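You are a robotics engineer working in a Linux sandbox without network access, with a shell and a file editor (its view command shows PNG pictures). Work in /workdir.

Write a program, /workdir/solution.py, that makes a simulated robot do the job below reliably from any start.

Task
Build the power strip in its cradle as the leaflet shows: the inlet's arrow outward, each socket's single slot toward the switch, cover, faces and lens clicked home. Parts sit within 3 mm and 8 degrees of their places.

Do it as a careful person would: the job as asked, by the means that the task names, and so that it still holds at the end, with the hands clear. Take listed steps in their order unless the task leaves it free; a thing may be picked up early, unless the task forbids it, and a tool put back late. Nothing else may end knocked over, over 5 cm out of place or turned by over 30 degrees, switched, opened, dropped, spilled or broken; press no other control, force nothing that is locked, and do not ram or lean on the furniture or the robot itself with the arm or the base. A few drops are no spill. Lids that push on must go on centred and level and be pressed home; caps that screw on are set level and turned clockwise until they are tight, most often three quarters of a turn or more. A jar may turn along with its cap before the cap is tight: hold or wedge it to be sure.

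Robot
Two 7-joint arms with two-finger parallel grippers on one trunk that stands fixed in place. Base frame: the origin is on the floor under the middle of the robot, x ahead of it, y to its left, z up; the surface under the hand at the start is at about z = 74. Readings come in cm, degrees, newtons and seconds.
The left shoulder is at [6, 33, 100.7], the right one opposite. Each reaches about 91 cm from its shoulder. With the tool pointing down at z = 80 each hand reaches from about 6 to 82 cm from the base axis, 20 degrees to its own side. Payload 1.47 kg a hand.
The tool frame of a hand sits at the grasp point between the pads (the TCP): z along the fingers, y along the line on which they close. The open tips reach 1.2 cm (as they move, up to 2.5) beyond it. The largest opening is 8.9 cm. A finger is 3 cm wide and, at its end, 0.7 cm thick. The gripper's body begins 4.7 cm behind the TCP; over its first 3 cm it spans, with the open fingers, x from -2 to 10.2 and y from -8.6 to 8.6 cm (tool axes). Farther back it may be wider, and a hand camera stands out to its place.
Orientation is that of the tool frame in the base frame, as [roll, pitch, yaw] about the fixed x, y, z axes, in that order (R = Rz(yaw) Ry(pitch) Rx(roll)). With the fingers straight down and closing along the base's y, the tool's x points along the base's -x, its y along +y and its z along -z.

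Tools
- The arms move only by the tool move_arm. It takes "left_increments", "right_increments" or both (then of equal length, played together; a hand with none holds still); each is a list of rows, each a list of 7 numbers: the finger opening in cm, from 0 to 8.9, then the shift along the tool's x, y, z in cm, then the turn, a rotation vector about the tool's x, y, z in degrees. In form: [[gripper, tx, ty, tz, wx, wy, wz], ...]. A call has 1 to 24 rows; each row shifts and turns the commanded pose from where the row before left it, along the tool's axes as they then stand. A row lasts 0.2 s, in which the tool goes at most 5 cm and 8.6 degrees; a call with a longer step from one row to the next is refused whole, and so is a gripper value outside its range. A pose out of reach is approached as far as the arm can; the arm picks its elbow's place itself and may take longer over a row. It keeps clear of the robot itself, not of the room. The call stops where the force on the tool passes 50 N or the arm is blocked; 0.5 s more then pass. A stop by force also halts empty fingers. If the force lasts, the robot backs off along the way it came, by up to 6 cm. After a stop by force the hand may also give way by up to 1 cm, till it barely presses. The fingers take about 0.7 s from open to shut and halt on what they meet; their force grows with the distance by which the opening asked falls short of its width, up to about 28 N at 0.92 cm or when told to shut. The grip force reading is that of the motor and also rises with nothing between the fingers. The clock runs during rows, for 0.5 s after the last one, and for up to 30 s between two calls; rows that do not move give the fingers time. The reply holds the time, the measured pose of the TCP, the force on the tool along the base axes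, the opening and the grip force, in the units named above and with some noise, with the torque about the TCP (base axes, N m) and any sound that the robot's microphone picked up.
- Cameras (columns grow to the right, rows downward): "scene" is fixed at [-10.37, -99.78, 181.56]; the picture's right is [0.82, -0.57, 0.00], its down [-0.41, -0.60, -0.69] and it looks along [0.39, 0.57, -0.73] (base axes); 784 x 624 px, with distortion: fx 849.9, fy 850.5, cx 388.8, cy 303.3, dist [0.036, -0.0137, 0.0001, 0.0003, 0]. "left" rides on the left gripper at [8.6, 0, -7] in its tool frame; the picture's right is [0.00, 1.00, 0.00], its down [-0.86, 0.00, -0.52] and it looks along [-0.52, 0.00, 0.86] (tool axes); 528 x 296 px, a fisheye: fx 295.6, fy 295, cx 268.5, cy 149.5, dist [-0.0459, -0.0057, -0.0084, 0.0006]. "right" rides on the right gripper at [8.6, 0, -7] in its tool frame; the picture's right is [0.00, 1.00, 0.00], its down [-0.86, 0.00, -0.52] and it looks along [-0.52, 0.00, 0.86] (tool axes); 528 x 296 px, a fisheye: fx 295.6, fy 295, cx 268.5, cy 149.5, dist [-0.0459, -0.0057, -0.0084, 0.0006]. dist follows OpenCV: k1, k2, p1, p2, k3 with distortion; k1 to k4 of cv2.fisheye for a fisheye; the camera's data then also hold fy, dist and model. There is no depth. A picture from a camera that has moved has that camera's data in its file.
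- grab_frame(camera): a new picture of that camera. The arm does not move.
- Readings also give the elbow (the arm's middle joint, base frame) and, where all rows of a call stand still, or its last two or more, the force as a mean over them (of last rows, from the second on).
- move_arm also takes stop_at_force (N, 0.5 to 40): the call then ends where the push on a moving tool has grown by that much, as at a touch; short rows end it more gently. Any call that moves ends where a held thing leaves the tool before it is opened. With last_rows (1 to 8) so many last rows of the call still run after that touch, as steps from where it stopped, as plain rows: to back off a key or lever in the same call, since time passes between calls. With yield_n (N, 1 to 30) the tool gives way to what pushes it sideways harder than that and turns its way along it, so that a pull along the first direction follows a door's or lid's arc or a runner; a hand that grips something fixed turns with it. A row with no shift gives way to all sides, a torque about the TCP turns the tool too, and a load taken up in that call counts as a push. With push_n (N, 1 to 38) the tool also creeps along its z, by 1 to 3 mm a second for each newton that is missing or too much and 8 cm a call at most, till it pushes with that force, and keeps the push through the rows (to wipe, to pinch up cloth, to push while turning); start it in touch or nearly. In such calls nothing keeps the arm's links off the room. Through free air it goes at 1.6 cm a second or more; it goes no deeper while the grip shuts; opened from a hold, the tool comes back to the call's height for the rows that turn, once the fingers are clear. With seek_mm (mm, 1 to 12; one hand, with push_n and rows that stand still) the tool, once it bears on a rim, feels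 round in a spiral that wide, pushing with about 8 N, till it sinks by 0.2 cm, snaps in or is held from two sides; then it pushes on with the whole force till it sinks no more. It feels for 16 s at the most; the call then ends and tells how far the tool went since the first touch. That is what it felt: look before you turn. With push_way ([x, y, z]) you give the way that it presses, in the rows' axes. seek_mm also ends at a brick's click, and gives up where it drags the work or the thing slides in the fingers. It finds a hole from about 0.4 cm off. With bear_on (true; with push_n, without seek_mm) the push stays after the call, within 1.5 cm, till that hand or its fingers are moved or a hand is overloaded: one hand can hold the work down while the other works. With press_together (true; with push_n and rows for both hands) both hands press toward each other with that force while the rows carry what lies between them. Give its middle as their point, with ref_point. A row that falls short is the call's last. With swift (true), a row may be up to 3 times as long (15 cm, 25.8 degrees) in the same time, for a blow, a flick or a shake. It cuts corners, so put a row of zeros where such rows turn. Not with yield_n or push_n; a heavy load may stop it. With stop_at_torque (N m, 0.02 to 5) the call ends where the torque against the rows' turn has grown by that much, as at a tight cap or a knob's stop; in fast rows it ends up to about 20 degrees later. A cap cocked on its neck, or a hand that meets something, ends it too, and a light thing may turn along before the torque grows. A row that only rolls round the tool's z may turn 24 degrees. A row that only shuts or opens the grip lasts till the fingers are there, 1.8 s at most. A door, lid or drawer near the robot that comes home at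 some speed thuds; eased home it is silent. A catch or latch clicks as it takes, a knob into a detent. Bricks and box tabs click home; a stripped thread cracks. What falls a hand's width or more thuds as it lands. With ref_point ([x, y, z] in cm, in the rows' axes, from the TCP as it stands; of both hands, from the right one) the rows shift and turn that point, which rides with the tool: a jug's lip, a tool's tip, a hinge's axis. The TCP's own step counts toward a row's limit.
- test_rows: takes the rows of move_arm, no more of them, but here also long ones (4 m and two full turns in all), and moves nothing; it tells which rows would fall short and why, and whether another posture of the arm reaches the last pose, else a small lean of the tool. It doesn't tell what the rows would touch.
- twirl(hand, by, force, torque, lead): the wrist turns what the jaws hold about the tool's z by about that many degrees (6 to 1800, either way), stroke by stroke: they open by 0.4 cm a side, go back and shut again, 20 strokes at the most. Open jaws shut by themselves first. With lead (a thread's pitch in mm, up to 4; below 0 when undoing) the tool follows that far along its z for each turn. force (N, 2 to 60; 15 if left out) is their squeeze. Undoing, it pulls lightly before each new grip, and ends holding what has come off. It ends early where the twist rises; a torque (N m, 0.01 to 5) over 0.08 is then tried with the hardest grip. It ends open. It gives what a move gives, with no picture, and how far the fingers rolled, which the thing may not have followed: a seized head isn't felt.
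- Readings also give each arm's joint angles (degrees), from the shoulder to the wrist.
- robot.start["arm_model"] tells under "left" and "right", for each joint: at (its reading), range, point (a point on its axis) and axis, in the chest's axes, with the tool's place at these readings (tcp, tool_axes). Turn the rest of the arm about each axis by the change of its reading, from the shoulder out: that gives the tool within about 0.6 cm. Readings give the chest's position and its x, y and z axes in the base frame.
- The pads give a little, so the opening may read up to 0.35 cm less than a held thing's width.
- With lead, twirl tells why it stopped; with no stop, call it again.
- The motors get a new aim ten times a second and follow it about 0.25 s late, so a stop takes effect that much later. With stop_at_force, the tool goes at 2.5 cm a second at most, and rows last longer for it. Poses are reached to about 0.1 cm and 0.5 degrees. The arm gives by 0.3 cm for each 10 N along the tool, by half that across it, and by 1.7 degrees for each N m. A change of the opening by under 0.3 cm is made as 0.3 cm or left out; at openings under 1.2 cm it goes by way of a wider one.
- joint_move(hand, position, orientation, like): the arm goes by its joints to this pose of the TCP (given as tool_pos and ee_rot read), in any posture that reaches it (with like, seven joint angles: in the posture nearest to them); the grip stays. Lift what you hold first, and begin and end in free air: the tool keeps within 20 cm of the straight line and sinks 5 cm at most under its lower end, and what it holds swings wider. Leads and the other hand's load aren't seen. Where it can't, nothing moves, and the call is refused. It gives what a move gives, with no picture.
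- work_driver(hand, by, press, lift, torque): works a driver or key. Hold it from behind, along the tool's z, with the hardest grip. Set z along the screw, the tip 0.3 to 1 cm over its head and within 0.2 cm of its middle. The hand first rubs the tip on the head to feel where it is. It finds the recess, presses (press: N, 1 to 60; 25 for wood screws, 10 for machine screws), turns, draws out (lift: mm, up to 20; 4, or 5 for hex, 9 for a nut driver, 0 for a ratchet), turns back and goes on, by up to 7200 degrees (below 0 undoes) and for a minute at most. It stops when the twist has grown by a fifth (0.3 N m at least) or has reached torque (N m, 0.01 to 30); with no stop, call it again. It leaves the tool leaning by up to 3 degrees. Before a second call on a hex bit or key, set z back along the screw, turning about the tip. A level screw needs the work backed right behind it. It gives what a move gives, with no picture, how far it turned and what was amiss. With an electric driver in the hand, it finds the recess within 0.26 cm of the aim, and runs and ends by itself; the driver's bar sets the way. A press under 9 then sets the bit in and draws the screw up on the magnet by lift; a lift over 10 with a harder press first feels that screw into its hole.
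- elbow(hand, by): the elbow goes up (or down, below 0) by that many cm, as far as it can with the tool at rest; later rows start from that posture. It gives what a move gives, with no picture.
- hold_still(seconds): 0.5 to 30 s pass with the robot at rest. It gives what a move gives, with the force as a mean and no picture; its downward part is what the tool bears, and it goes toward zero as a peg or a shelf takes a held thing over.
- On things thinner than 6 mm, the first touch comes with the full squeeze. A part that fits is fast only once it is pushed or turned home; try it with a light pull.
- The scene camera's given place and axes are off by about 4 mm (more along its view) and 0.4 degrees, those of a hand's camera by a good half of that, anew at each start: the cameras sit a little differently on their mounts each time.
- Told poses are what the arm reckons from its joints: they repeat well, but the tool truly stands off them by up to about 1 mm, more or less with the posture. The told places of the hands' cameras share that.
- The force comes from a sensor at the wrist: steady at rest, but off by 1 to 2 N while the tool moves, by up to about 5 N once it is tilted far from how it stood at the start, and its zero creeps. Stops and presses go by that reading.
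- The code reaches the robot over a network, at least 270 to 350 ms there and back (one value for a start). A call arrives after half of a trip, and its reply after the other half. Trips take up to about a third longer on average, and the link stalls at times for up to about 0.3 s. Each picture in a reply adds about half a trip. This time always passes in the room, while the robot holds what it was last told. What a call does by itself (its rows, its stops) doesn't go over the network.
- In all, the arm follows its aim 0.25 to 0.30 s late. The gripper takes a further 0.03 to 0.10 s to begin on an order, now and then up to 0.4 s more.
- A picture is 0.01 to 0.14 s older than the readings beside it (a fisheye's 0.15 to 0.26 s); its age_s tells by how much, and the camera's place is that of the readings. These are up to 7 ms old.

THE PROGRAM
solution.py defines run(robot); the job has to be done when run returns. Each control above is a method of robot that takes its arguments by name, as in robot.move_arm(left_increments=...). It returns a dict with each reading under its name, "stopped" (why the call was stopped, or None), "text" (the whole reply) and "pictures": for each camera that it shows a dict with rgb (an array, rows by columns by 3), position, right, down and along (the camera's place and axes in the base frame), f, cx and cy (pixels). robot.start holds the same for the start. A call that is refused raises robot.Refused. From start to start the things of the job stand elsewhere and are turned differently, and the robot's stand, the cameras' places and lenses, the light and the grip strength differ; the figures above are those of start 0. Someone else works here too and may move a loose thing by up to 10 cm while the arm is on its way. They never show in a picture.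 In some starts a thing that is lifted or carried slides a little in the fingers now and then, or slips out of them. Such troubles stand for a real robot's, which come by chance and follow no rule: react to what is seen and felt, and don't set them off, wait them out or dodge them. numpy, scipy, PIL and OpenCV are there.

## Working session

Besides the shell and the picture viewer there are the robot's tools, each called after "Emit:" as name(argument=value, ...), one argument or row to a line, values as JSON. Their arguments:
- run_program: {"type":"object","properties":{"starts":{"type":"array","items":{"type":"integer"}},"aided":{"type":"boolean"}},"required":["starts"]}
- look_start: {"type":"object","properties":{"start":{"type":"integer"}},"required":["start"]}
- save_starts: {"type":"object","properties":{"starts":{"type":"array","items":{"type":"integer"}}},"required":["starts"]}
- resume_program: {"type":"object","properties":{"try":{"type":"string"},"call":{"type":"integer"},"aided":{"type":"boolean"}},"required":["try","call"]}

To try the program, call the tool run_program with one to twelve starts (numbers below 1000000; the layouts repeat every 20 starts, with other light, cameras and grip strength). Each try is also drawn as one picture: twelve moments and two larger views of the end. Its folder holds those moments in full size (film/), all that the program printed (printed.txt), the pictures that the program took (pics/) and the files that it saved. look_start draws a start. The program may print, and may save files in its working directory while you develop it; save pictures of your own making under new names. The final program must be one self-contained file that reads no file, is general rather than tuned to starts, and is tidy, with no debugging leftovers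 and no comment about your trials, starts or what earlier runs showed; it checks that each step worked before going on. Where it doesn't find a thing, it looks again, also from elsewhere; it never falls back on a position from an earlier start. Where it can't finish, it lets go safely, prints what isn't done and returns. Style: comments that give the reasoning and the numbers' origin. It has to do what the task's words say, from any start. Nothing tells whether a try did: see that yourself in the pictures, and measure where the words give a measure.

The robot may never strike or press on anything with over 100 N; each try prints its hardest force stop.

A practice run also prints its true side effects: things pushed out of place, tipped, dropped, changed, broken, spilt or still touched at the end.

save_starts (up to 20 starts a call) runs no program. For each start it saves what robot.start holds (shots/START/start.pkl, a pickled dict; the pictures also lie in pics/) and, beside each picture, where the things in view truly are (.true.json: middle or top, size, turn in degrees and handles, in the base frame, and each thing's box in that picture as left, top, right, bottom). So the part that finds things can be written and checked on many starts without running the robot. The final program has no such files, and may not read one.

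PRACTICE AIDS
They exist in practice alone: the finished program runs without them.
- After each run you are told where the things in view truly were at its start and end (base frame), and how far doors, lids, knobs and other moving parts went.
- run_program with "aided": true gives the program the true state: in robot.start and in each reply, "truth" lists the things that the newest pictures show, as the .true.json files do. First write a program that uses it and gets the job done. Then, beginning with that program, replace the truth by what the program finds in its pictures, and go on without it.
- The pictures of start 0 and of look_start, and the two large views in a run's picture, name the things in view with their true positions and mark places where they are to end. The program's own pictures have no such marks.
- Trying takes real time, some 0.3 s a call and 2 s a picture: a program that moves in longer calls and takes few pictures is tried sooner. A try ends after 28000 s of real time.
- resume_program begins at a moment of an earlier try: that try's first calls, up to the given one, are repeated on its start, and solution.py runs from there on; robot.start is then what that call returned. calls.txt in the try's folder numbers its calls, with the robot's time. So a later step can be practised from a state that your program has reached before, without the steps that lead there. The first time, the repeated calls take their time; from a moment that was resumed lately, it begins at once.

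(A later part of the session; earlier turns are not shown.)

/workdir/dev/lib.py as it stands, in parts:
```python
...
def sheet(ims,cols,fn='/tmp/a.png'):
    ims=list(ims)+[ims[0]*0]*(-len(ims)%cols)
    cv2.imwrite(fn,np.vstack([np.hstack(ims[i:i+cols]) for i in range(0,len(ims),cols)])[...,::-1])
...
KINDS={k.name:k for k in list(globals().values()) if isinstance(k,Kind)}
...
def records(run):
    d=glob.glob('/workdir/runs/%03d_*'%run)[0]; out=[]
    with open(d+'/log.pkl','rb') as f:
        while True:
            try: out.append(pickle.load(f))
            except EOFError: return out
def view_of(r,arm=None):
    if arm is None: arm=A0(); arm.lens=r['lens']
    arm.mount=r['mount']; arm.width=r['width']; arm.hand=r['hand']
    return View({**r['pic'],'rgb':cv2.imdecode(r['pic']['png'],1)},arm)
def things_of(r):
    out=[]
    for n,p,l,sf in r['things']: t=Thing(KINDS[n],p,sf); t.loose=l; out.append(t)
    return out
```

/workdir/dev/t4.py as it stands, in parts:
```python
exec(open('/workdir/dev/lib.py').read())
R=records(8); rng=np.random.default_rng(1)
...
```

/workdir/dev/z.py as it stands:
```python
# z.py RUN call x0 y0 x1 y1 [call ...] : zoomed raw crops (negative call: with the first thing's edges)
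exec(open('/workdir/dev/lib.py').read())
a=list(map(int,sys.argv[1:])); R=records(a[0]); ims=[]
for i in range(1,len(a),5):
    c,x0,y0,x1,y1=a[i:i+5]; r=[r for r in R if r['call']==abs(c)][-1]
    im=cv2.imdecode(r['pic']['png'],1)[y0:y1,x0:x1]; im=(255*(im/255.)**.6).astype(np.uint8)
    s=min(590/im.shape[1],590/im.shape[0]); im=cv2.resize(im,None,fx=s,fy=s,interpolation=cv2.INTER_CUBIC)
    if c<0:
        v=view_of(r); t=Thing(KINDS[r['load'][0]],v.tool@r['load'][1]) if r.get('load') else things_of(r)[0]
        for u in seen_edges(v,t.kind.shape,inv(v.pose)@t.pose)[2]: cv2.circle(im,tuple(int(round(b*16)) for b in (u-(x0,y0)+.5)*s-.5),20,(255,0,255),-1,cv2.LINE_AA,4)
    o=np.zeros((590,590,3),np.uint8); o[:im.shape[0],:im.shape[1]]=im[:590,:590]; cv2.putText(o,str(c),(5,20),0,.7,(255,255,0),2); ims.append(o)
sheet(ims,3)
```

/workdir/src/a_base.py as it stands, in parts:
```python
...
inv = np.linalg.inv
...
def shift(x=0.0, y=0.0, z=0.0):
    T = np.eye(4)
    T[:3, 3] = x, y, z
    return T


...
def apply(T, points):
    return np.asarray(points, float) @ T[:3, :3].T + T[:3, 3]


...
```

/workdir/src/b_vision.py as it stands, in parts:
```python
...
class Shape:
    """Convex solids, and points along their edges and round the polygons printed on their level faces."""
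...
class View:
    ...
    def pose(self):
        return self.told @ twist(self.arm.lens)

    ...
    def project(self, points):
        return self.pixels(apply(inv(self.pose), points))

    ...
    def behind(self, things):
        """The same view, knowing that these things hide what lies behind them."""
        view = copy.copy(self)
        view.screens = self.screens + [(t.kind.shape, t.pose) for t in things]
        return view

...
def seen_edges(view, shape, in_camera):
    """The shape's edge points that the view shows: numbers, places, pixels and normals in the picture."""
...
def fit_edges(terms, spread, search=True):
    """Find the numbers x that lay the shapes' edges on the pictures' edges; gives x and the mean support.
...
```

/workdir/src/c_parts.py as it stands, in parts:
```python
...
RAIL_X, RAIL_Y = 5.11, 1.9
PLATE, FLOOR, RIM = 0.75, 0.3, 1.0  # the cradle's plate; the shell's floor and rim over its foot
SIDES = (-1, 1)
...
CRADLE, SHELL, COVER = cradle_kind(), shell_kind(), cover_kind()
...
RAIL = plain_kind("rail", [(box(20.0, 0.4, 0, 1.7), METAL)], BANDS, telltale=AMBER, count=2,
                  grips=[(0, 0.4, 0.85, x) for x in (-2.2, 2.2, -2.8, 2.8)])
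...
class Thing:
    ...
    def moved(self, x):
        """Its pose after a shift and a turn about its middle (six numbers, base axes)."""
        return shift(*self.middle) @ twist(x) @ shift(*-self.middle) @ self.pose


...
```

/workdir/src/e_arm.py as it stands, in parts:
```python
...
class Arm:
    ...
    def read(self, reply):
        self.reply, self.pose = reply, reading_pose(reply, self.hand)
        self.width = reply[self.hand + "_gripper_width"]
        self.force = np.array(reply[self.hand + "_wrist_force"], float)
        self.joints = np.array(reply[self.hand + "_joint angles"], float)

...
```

View /tmp/a.png

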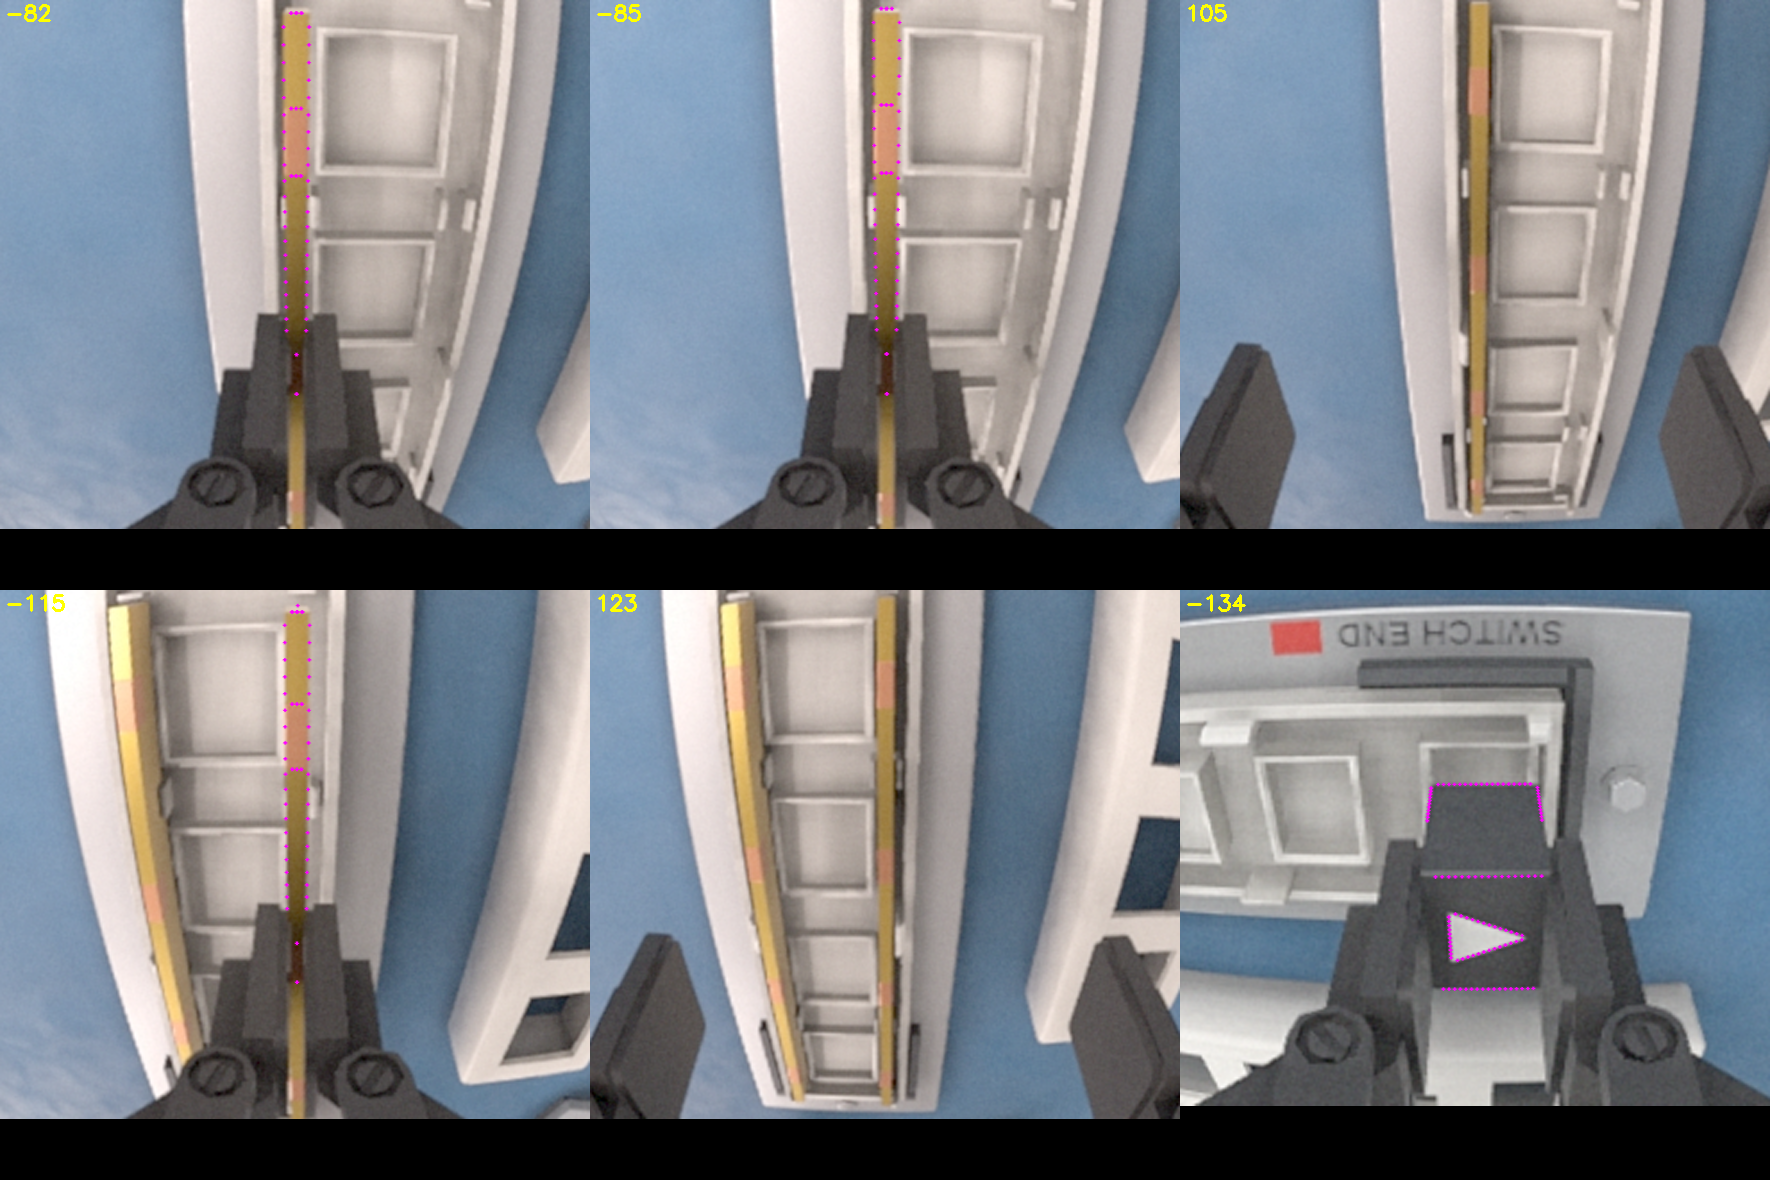

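```bash
cd /workdir && cat > dev/z2.py <<'E'
# z2.py RUN call px py pz half ... : zoom on a point given in the shell's frame, raw and with fixed things' edges
exec(open('/workdir/dev/lib.py').read())
run=int(sys.argv[1]); a=list(map(float,sys.argv[2:])); R=records(run); ims=[]
shell=[t for t in things_of([r for r in R if r['tag']=='strip'][-1]) if t.kind is SHELL][0]
for i in range(0,len(a),5):
    c,px,py,pz,h=a[i:i+5]; r=[r for r in R if r['call']==int(c)][-1]; v=view_of(r)
    back=inv(v.pose); x,f=fit_edges([(v,SHELL.shape,lambda x: back@shell.moved([x[0],x[1],0,0,0,x[2]]))],[.1,.1,.2])
    P=shell.moved([x[0],x[1],0,0,0,x[2]]); u0=v.project(apply(P,(px,py,pz))); S=440; s=S/2/h
    M=np.float32([[s,0,S/2-s*u0[0]],[0,s,S/2-s*u0[1]]])
    im=cv2.warpAffine(v.rgb,M,(S,S),flags=cv2.INTER_CUBIC).astype(float); lo,hi=np.percentile(im,(3,99.5)); im=np.clip((im-lo)/(hi-lo)*255,0,255).astype(np.uint8); o=im.copy()
    for u in seen_edges(v,Shape(SHELL.shape.solids,step=.07,plain=[0]),back@P)[2]: cv2.circle(o,tuple(int(round(b*16)) for b in (u-u0)*s+S/2),16,(255,0,255),-1,cv2.LINE_AA,4)
    cv2.putText(im,str(int(c)),(5,20),0,.7,(255,255,0),2); ims+=[im,o]
sheet(ims,4)
E
python3 dev/z2.py 15 82 15.2 1.9 1 45 115 -5.1 -1.9 1 45 123 -5.1 -1.9 1 45 82 10.4 1.9 1 45 105 -5.1 1.9 1 45 156 -5.1 1.9 1 45; grep -n '^    \.\(8[0-9]\|9[0-9]\|10[0-2]\|11[4-9]\) ' runs/015_*/printed.txt | cut -c1-190
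```

```text
101:    .80 r 20  [ 54.9  -16.35  84.32] off [-0.03  0.02  0.1  -0.1   0.1   0.11] F [ 0.1  0.2 -0.4] w 0.4 J [ 39. 115. -58.]  
102:    .81 r 9 {'stop_at_force': 6.0} [ 54.88 -16.36  80.2 ] off [-0.05  0.01 -0.07 -0.1   0.1   0.01] F [ 0.  -0.2 -0.4] w 0.4 J [ 36. 116. -55.]  
105:    .83 r 10 {'stop_at_force': 6.0} [ 54.99 -16.31  78.54] off [ 0.    0.09  1.07 -0.67  0.1   0.07] F [-0.1  0.8 -0.2] w 0.4 J [ 34. 116. -54.] stopped in row 9 (right hand): F 
107:    .84 r 2  [ 54.97 -16.44  80.27] off [-0.02 -0.04  0.    0.13  0.2  -0.02] F [-0.3  0.2 -0.2] w 0.4 J [ 36. 116. -56.]  
110:    .86 r 11 {'stop_at_force': 6.0} [ 54.99 -16.37  78.61] off [ 0.    0.14  1.21 -0.23  0.3   0.04] F [-2.   1.5  0.7] w 0.4 J [ 34. 116. -54.] stopped in row 10 (right hand): F 
112:    .87 r 2  [ 54.96 -16.53  80.19] off [-0.03 -0.02 -0.01  0.07  0.2  -0.06] F [-0.3  0.1 -0.6] w 0.4 J [ 35. 116. -56.]  
115:    .89 r 10 {'stop_at_force': 6.0} [ 54.99 -16.31  78.55] off [ 0.    0.04  1.15 -0.05  0.3   0.  ] F [-0.1  0.1 -0.5] w 0.4 J [ 34. 116. -54.] stopped in row 9 (right hand): F 
117:    .90 r 2  [ 55.04 -16.4   80.14] off [ 0.05 -0.05 -0.06  0.05  0.2  -0.1 ] F [-0.2  0.1 -0.6] w 0.4 J [ 35. 116. -56.]  
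120:    .92 r 10 {'stop_at_force': 6.0} [ 54.96 -16.62  78.62] off [-0.05  0.06  1.22 -0.63  0.2  -0.09] F [ 0.   0.  -0.2] w 0.4 J [ 34. 116. -54.] stopped in row 8 (right hand): F 
122:    .93 r 2  [ 55.02 -16.62  80.27] off [ 0.01  0.06  0.07  0.07  0.3  -0.09] F [-0.2  0.2 -0.4] w 0.4 J [ 35. 116. -56.]  
125:    .95 r 11 {'stop_at_force': 6.0} [ 55.09 -16.52  79.05] off [-0.02  0.    1.66  0.17  0.4  -0.02] F [-1.7  0.   0.3] w 0.4 J [ 34. 116. -55.] stopped in row 8 (right hand): F 
127:    .96 r 2  [ 55.12 -16.56  80.21] off [ 0.01 -0.04  0.02  0.07  0.4  -0.12] F [-0.1  0.2 -0.4] w 0.4 J [ 35. 116. -56.]  
130:    .98 r 10 {'stop_at_force': 6.0} [ 54.94 -16.5   78.57] off [ 0.03  0.01  1.18 -0.25  0.3  -0.1 ] F [-0.3 -0.1  0.2] w 0.4 J [ 33. 116. -54.] stopped in row 9 (right hand): F 
132:    .99 r 2  [ 54.94 -16.52  80.23] off [ 0.03 -0.01  0.04  0.15  0.1  -0.1 ] F [-0.3  0.3 -0.7] w 0.4 J [ 35. 116. -56.]  
135:    .101 r 10 {'stop_at_force': 6.0} [ 54.98 -16.18  78.44] off [ 0.02  0.04  1.05  0.54 -0.   -0.14] F [-0.3  0.1  0.1] w 0.4 J [ 34. 116. -55.] stopped in row 9 (right hand): F 
137:    .102 r 1  [ 54.94 -16.25  78.47] off [-0.02 -0.03  0.03  0.24  0.3  -0.14] F [ 0.   0.1 -0.1] w 1.08 J [ 34. 116. -55.]  
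153:    .114 r 9 {'stop_at_force': 6.0} [ 58.68 -16.18  80.45] off [-0.05  0.03 -0.04  0.1   0.1   0.31] F [-0.2  0.2 -0.5] w 0.4 J [ 34. 107. -57.]  
156:    .116 r 10 {'stop_at_force': 6.0} [ 58.84 -16.17  79.16] off [ 0.06  0.04  1.46 -0.14 -0.    0.18] F [-0.2  0.5  0.6] w 0.4 J [ 33. 107. -56.] stopped in row 8 (right hand): F 
158:    .117 r 2  [ 58.79 -16.27  80.53] off [ 0.01 -0.06  0.03  0.06  0.1   0.18] F [-0.2 -0.2 -0.6] w 0.4 J [ 34. 107. -57.]  
161:    .119 r 10 {'stop_at_force': 6.0} [ 58.76 -16.17  78.53] off [-0.    0.05  0.83  0.14 -0.    0.23] F [-0.2  0.2  0.6] w 0.4 J [ 32. 107. -56.] stopped in row 10 (right hand): F 
```

View /tmp/a.png

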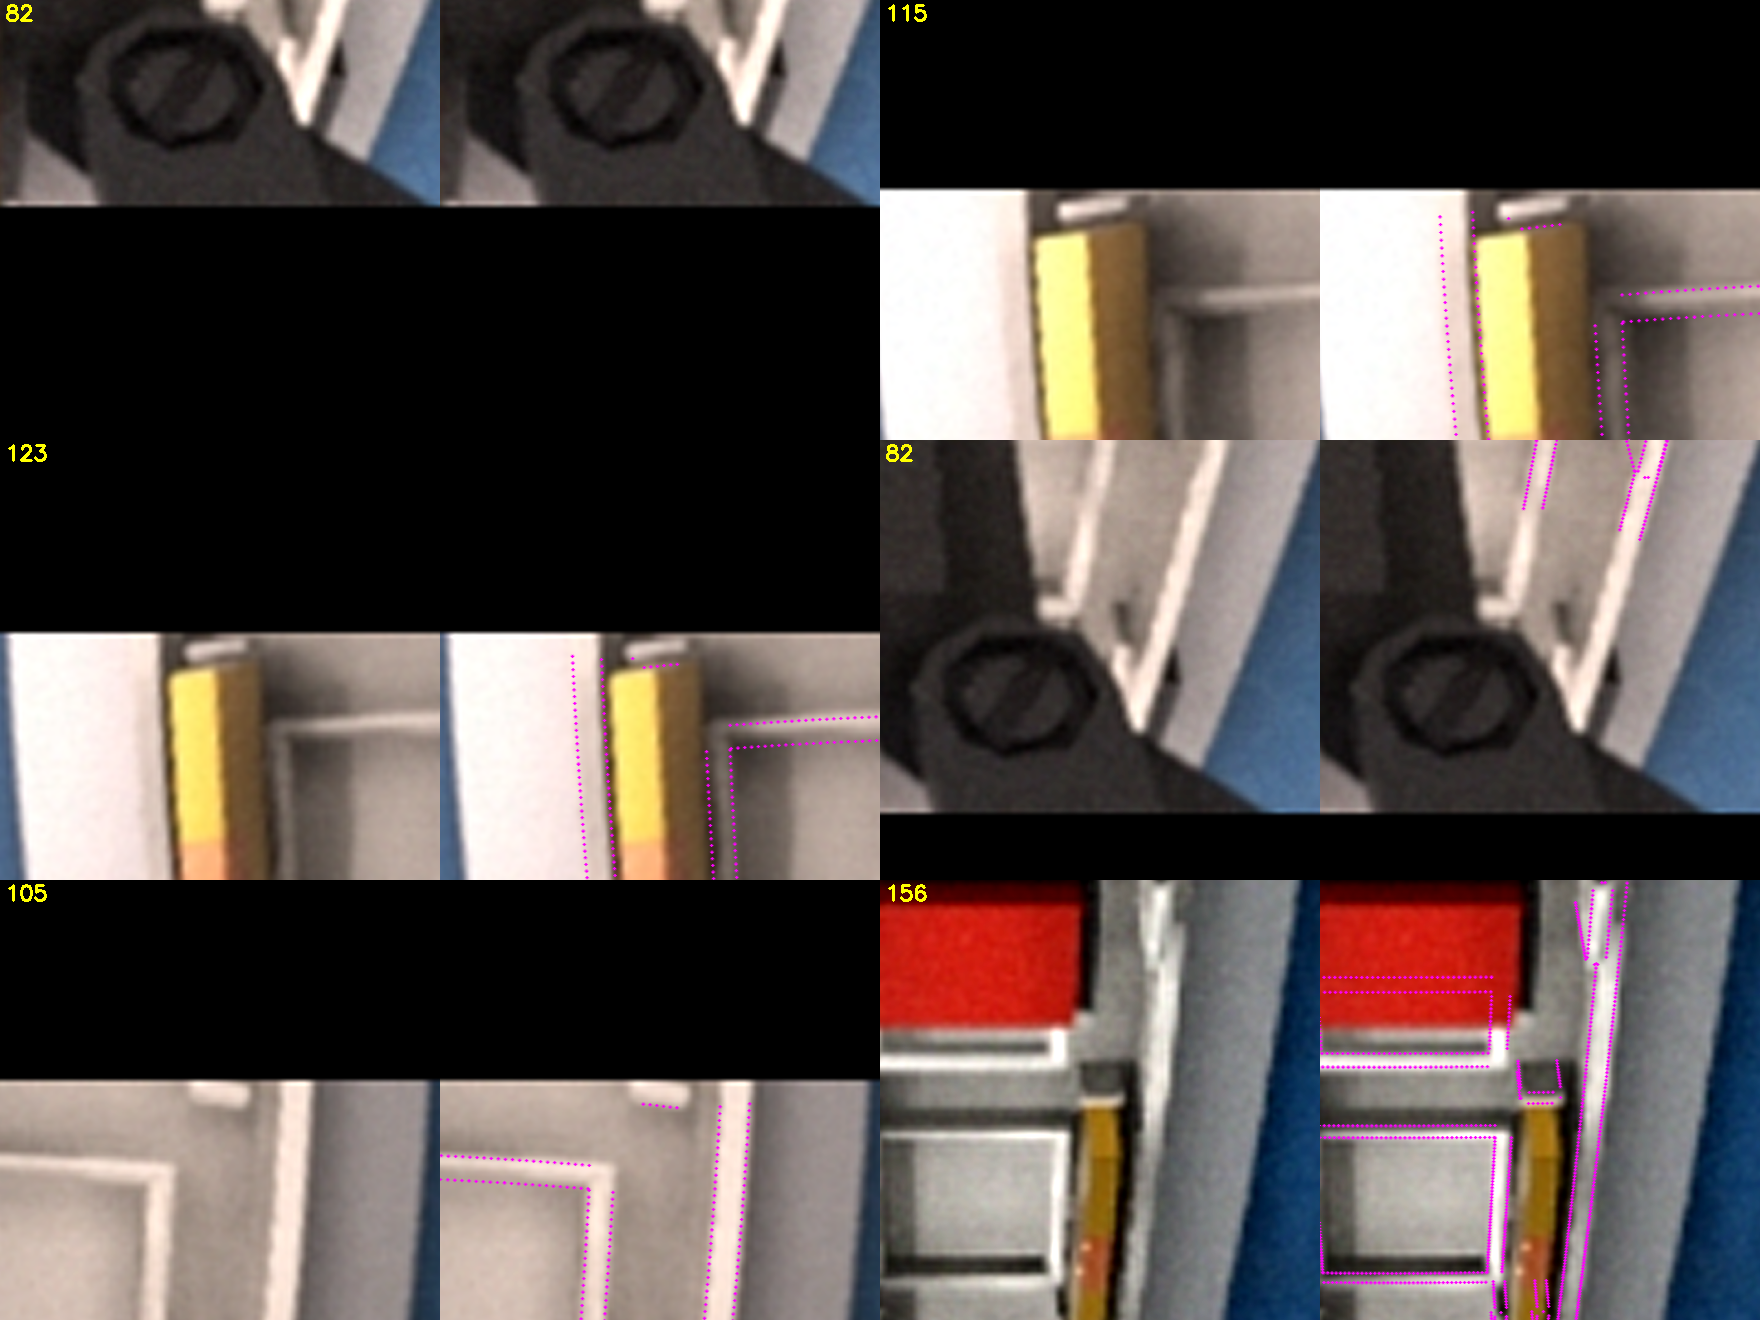

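```bash
cd /workdir && python3 dev/z2.py 15 231 15.2 1.9 1 35 231 15.2 -1.9 1 35 237 15.2 1.9 1 35 247 15.2 -1.9 1 35 60 15.2 1.9 1 35 310 15.2 1.9 1 35; python3 - <<'E'
exec(open('/workdir/dev/lib.py').read())
R=records(15)
shell=[t for t in things_of([r for r in R if r['tag']=='strip'][-1]) if t.kind is SHELL][0]
for r in R:
    if r['tag']=='strip' and 100<r['call']<370:
        v=view_of(r); ts=[t for t in things_of(r) if not t.loose]; back=inv(v.pose)
        if r['load']: v=v.behind([Thing(KINDS[r['load'][0]],v.tool@r['load'][1])])
        x,f=fit_edges([(v.behind(t for t in ts if t.kind is not SHELL),SHELL.shape,lambda x: back@shell.moved([x[0],x[1],0,0,0,x[2]]))],[.1,.1,.2])
        P=shell.moved([x[0],x[1],0,0,0,x[2]]); out=[]
        for s in SIDES:
            G=P@shift(RAIL_X,s*RAIL_Y,FLOOR); vv=v.behind(t for t in ts if t.kind is not RAIL)
            y,g=fit_edges([(vv,RAIL.shape,lambda y: back@G@shift(*y))],[.15,.05,.03]); out+=[y,round(g,2)]
        print(r['call'],r['hand'][0],apply(inv(P),v.pose[:3,3]),*out)
E
```

```text
105 r [-5.54 -1.85 14.58] [-0.13 -0.03  0.  ] 0.76 [-0.02  0.08  0.01] 0.37
115 r [-5.53  1.84 12.68] [-0.15 -0.01  0.01] 0.78 [ 0.04 -0.07 -0.  ] 0.9
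118 r [-5.51  1.94 12.68] [-0.13  0.02 -0.01] 0.91 [0.06 0.03 0.  ] 0.92
123 r [-5.59  2.   14.71] [-0.15  0.01  0.01] 0.77 [-0.12  0.03  0.02] 0.76
134 l [-14.26  -8.38  13.73] [-0.12 -0.03 -0.01] 0.71 [-0.06 -0.01 -0.01] 0.72
140 l [-14.01  -8.57  15.47] [-0.14 -0.05 -0.01] 0.73 [-0.09 -0.04 -0.01] 0.71
150 l [-18.63  -0.08  14.17] [-0.03 -0.02 -0.  ] 0.69 [0.01 0.   0.  ] 0.77
156 l [-18.6   -0.04  16.12] [-0.09 -0.   -0.  ] 0.64 [-0.06  0.03 -0.  ] 0.78
214 l [-6.81 -8.49 13.08] [-0.16 -0.04  0.  ] 0.81 [-0.1  -0.02 -0.  ] 0.7
219 l [-6.7  -8.75 14.92] [-0.14 -0.05  0.  ] 0.79 [-0.1  -0.01 -0.01] 0.74
231 r [13.08  8.28 12.6 ] [-0.07  0.02 -0.01] 0.74 [-0.02  0.05 -0.  ] 0.73
237 r [13.    8.26 14.78] [-0.09  0.01  0.  ] 0.79 [-0.09  0.04 -0.  ] 0.74
247 r [ 8.02  8.35 12.66] [-0.07  0.03 -0.01] 0.74 [-0.03  0.05 -0.01] 0.74
253 r [ 7.84  8.28 14.65] [-0.07  0.03  0.  ] 0.83 [-0.05  0.06 -0.  ] 0.72
263 r [ 2.76  8.34 12.64] [-0.1   0.03 -0.01] 0.74 [-0.04  0.05  0.  ] 0.82
269 r [ 2.55  8.37 14.64] [-0.11  0.04  0.  ] 0.83 [-0.05  0.05  0.01] 0.68
292 r [-2.6  -8.42 12.61] [-0.13 -0.03  0.  ] 0.77 [-0.1  -0.02 -0.01] 0.77
298 r [-2.72 -8.67 14.43] [-0.09 -0.04 -0.01] 0.72 [-0.06 -0.03 -0.02] 0.74
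310 r [ 4.77  0.04 13.96] [-0.09 -0.05  0.  ] 0.89 [-0.08  0.    0.  ] 0.82
316 r [ 4.44  0.09 15.81] [-0.17 -0.02  0.  ] 0.87 [-0.17  0.03 -0.01] 0.75
327 l [14.22 -0.19 16.45] [-0.12 -0.01 -0.  ] 0.88 [-0.03  0.05  0.  ] 0.79
333 l [13.99  0.19 18.47] [-0.13 -0.01  0.01] 0.8 [-0.07  0.05  0.  ] 0.7
343 l [-5.82 -0.1  14.36] [-0.1  -0.04 -0.  ] 0.85 [-0.05 -0.03 -0.  ] 0.83
349 l [-5.93 -0.08 16.07] [-0.13  0.    0.01] 0.77 [-0.09  0.03  0.01] 0.79
360 l [-10.88  -0.17  14.21] [-0.12 -0.01 -0.  ] 0.74 [-0.09 -0.01 -0.  ] 0.83
366 l [-11.03  -0.07  16.11] [-0.12 -0.01 -0.  ] 0.72 [-0.09  0.01  0.  ] 0.72
```

View /tmp/a.png

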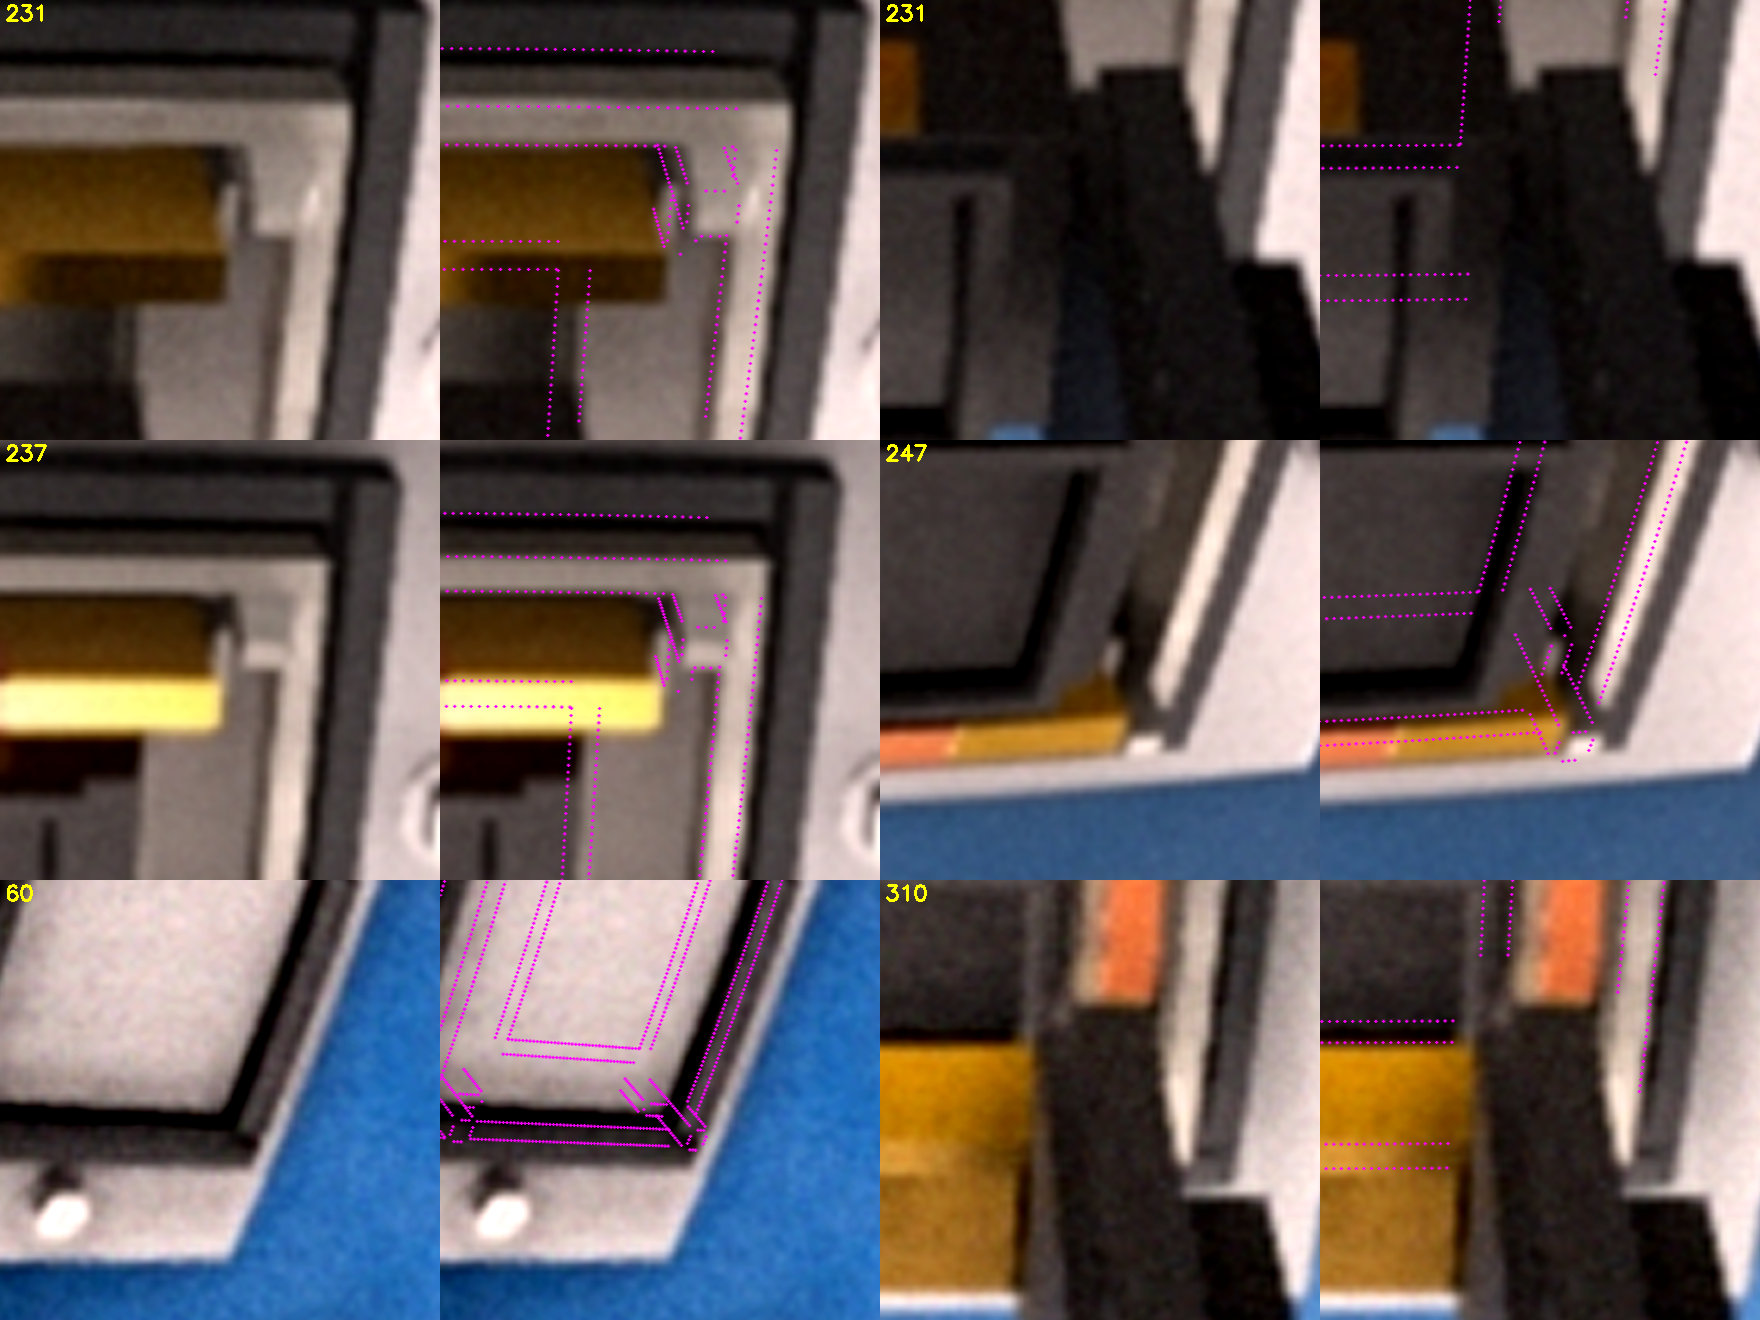

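```bash
cd /workdir && sed -n 1,78p dev/m1.py | cut -c1-220; python3 dev/z.py 15 -310 190 110 350 270 316 190 90 350 250 -231 170 90 370 290 -392 160 80 380 296 -455 200 120 340 260 -214 190 110 350 270
```

```text
exec(open('/workdir/dev/m0.py').read())
def verts(m):
    so,li=m[0],m[1]
    return np.vstack(list(so)+[np.array(l) for l in li])
def bary(m,shape):
    """weights of each sample on the vertices"""
    so,li=m[0],m[1]; Vx=verts(m); W=np.zeros((len(shape.points),len(Vx)))
    groups=[];o=0
    for s in list(so)+[np.array(l) for l in li]: groups.append(np.arange(o,o+len(s))); o+=len(s)
    for e in np.unique(shape.edge_number):
        ii=np.flatnonzero(shape.edge_number==e); p=shape.points[ii]; t=shape.tangents[ii[0]]
        best=None
        for g in groups:
            d=Vx[g]-p[0]; s=d@t; on=norm(d-s[:,None]*t,axis=1)<1e-6
            if on.sum()>=2 and s[on].min()<=1e-9 and s[on].max()>=(p[-1]-p[0])@t-1e-9:
                a=g[on][s[on].argmin()]; b=g[on][s[on].argmax()]; L=norm(Vx[b]-Vx[a])
                if L>1e-9 and (best is None or L<best[0]): best=(L,a,b)
        L,a,b=best; u=(p-Vx[a])@t/L; W[ii,a]=1-u; W[ii,b]=u
    return W
def bigfit(objs,reaches,cal=True,perview=0.0,quiet=False):
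    """objs: dicts with build(p), p (dict), free (names), pose, views, step"""
    for reach in reaches:
        names=[]
        for k,o in enumerate(objs): names+=[(k,n) for n in o['free']]+[(k,'_%d'%i) for i in o.get('dof',(0,1,5))]
        if cal: names+=[(h,i) for h in ARM for i in range(6)]
        allv=list({id(v):v for o in objs for v in o['views']}.values())
        if perview: names+=[(id(v),i) for v in allv for i in range(6)]
        ix={n:i for i,n in enumerate(names)}; N=len(names)
        Js=[];rs=[];ws=[]
        for k,o in enumerate(objs):
            m=o['build'](o['p']); sh=Shape(m[0],m[1],step=o.get('step',.15),plain=m[2] if len(m)>2 else (),rounding=o.get('rounding',0)); o['shape']=sh; W=bary(m,sh); V0=verts(m)
            dP={n:W@(verts(o['build']({**o['p'],n:o['p'][n]+1e-3}))-V0) for n in o['free']}
            for v in o['views']:
                if not hasattr(v,'adj'): v.adj=np.zeros(6); v.told0=v.told.copy()
                T=inv(v.pose)@o['pose']; idx,P,uv,nr=seen_edges(v,sh,T)
                if len(idx)==0: continue
                off,con=v.edge_offsets(uv,nr,reach); J=np.zeros((len(idx),N),np.float32)
                f=lambda T,P:((v.pixels(apply(T,P))-uv)*nr).sum(1)*1e3
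                for n in o['free']: J[:,ix[k,n]]=f(T,P+dP[n][idx])
                for i in o.get('dof',(0,1,5)): J[:,ix[k,'_%d'%i]]=f(T@twist(np.eye(6)[i]*1e-3),P)
                h=[a for a in ARM if ARM[a] is v.arm][0]
                for i in range(6):
                    c=f(twist(-np.eye(6)[i]*1e-3)@T,P)
                    if cal: J[:,ix[h,i]]=c
                    if perview: J[:,ix[id(v),i]]=c
                Js.append(J);rs.append(off);ws.append(np.clip((con-2)/12,0,1))
        J=np.vstack(Js);r=np.concatenate(rs);w0=np.concatenate(ws)
        pri=np.ones(N)*10; cur=np.zeros(N)
        if perview:
            for v in allv:
                for i in range(6): pri[ix[id(v),i]]=1/(perview*(1 if i<3 else 1.5))**2; cur[ix[id(v),i]]=v.adj[i]
        st=np.zeros(N)
        for _ in range(4):
            w=w0/(1+((r-J@st)/(0.35*reach))**2)**2
            H=(J.T@(J*w[:,None].astype(np.float32))).astype(float)+np.diag(pri); st=np.linalg.solve(H,J.T@(w*r)-pri*cur)
        sd=np.sqrt(np.diag(inv(H)))
        for k,o in enumerate(objs):
            for n in o['free']: o['p'][n]+=st[ix[k,n]]
            d=np.zeros(6)
            for i in o.get('dof',(0,1,5)): d[i]=st[ix[k,'_%d'%i]]
            o['pose']=o['pose']@twist(d)
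        if cal:
            for h in ARM: ARM[h].lens+=st[[ix[h,i] for i in range(6)]]
        if perview:
            for v in allv: v.adj+=st[[ix[id(v),i] for i in range(6)]]; v.told=v.told0@twist(v.adj)
    if not quiet:
        print('med res',np.median(np.abs((r-J@st)[w0>.5])),{h:ARM[h].lens for h in ARM})
        for k,o in enumerate(objs): print(o['name'],o['pose'][:3,3],round(heading(o['pose']),2),{n:round(float(o['p'][n]),3) for n in o['free']})
        if perview: print('view adj sd',np.std([v.adj for v in allv],0))
def rect(sx,sy,z,x=0,y=0,a=0):
    c,s=np.cos(np.radians(a)),np.sin(np.radians(a))
    return outline([(x+c*u*sx/2-s*w*sy/2,y+s*u*sx/2+c*w*sy/2) for u,w in((-1,-1),(1,-1),(1,1),(-1,1))],z)
def O(name,build,p,pose,views,fixed=(),**k): return dict(name=name,build=build,p=p,free=[n for n in p if n not in fixed],pose=pose,views=views,**k)
def b_face(p): return [box(p['sx'],p['sy'],p['z0'],p['z1']),box(p['ax'],p['ay'],0,p['z0'])],rect(p['l'],p['w'],p['z1'],p['x1'])+rect(p['l'],p['w'],p['z1'],p['x2'],p['y2'],p['a'])+rect(p['l'],p['w'],p['z1'],p['x2'],-p['y2
def b_cover(p): return [box(p['sx'],p['sy'],0,p['z1'])],sum([rect(p['hx'],p['hy'],p['z1'],p['x0']+k*p['pitch']) for k in range(4)],[])+rect(p['lx'],p['lx'],p['z1'],p['xl'])+rect(p['wx'],p['wy'],p['z1'],p['xw'])
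def b_plate(p): return [box(p['sx'],p['sy'],0,p['z1'])],rect(p['mx'],p['my'],p['z1'],p['x'],p['y'])
def b_inlet(p): return [box(p['sx'],p['sy'],0,p['z1'])],outline([(p['t'],0),(p['b'],-p['w']),(p['b'],p['w'])],p['z1'])
def b_box(p): return [box(p['sx'],p['sy'],0,p['z1'])],[]
```

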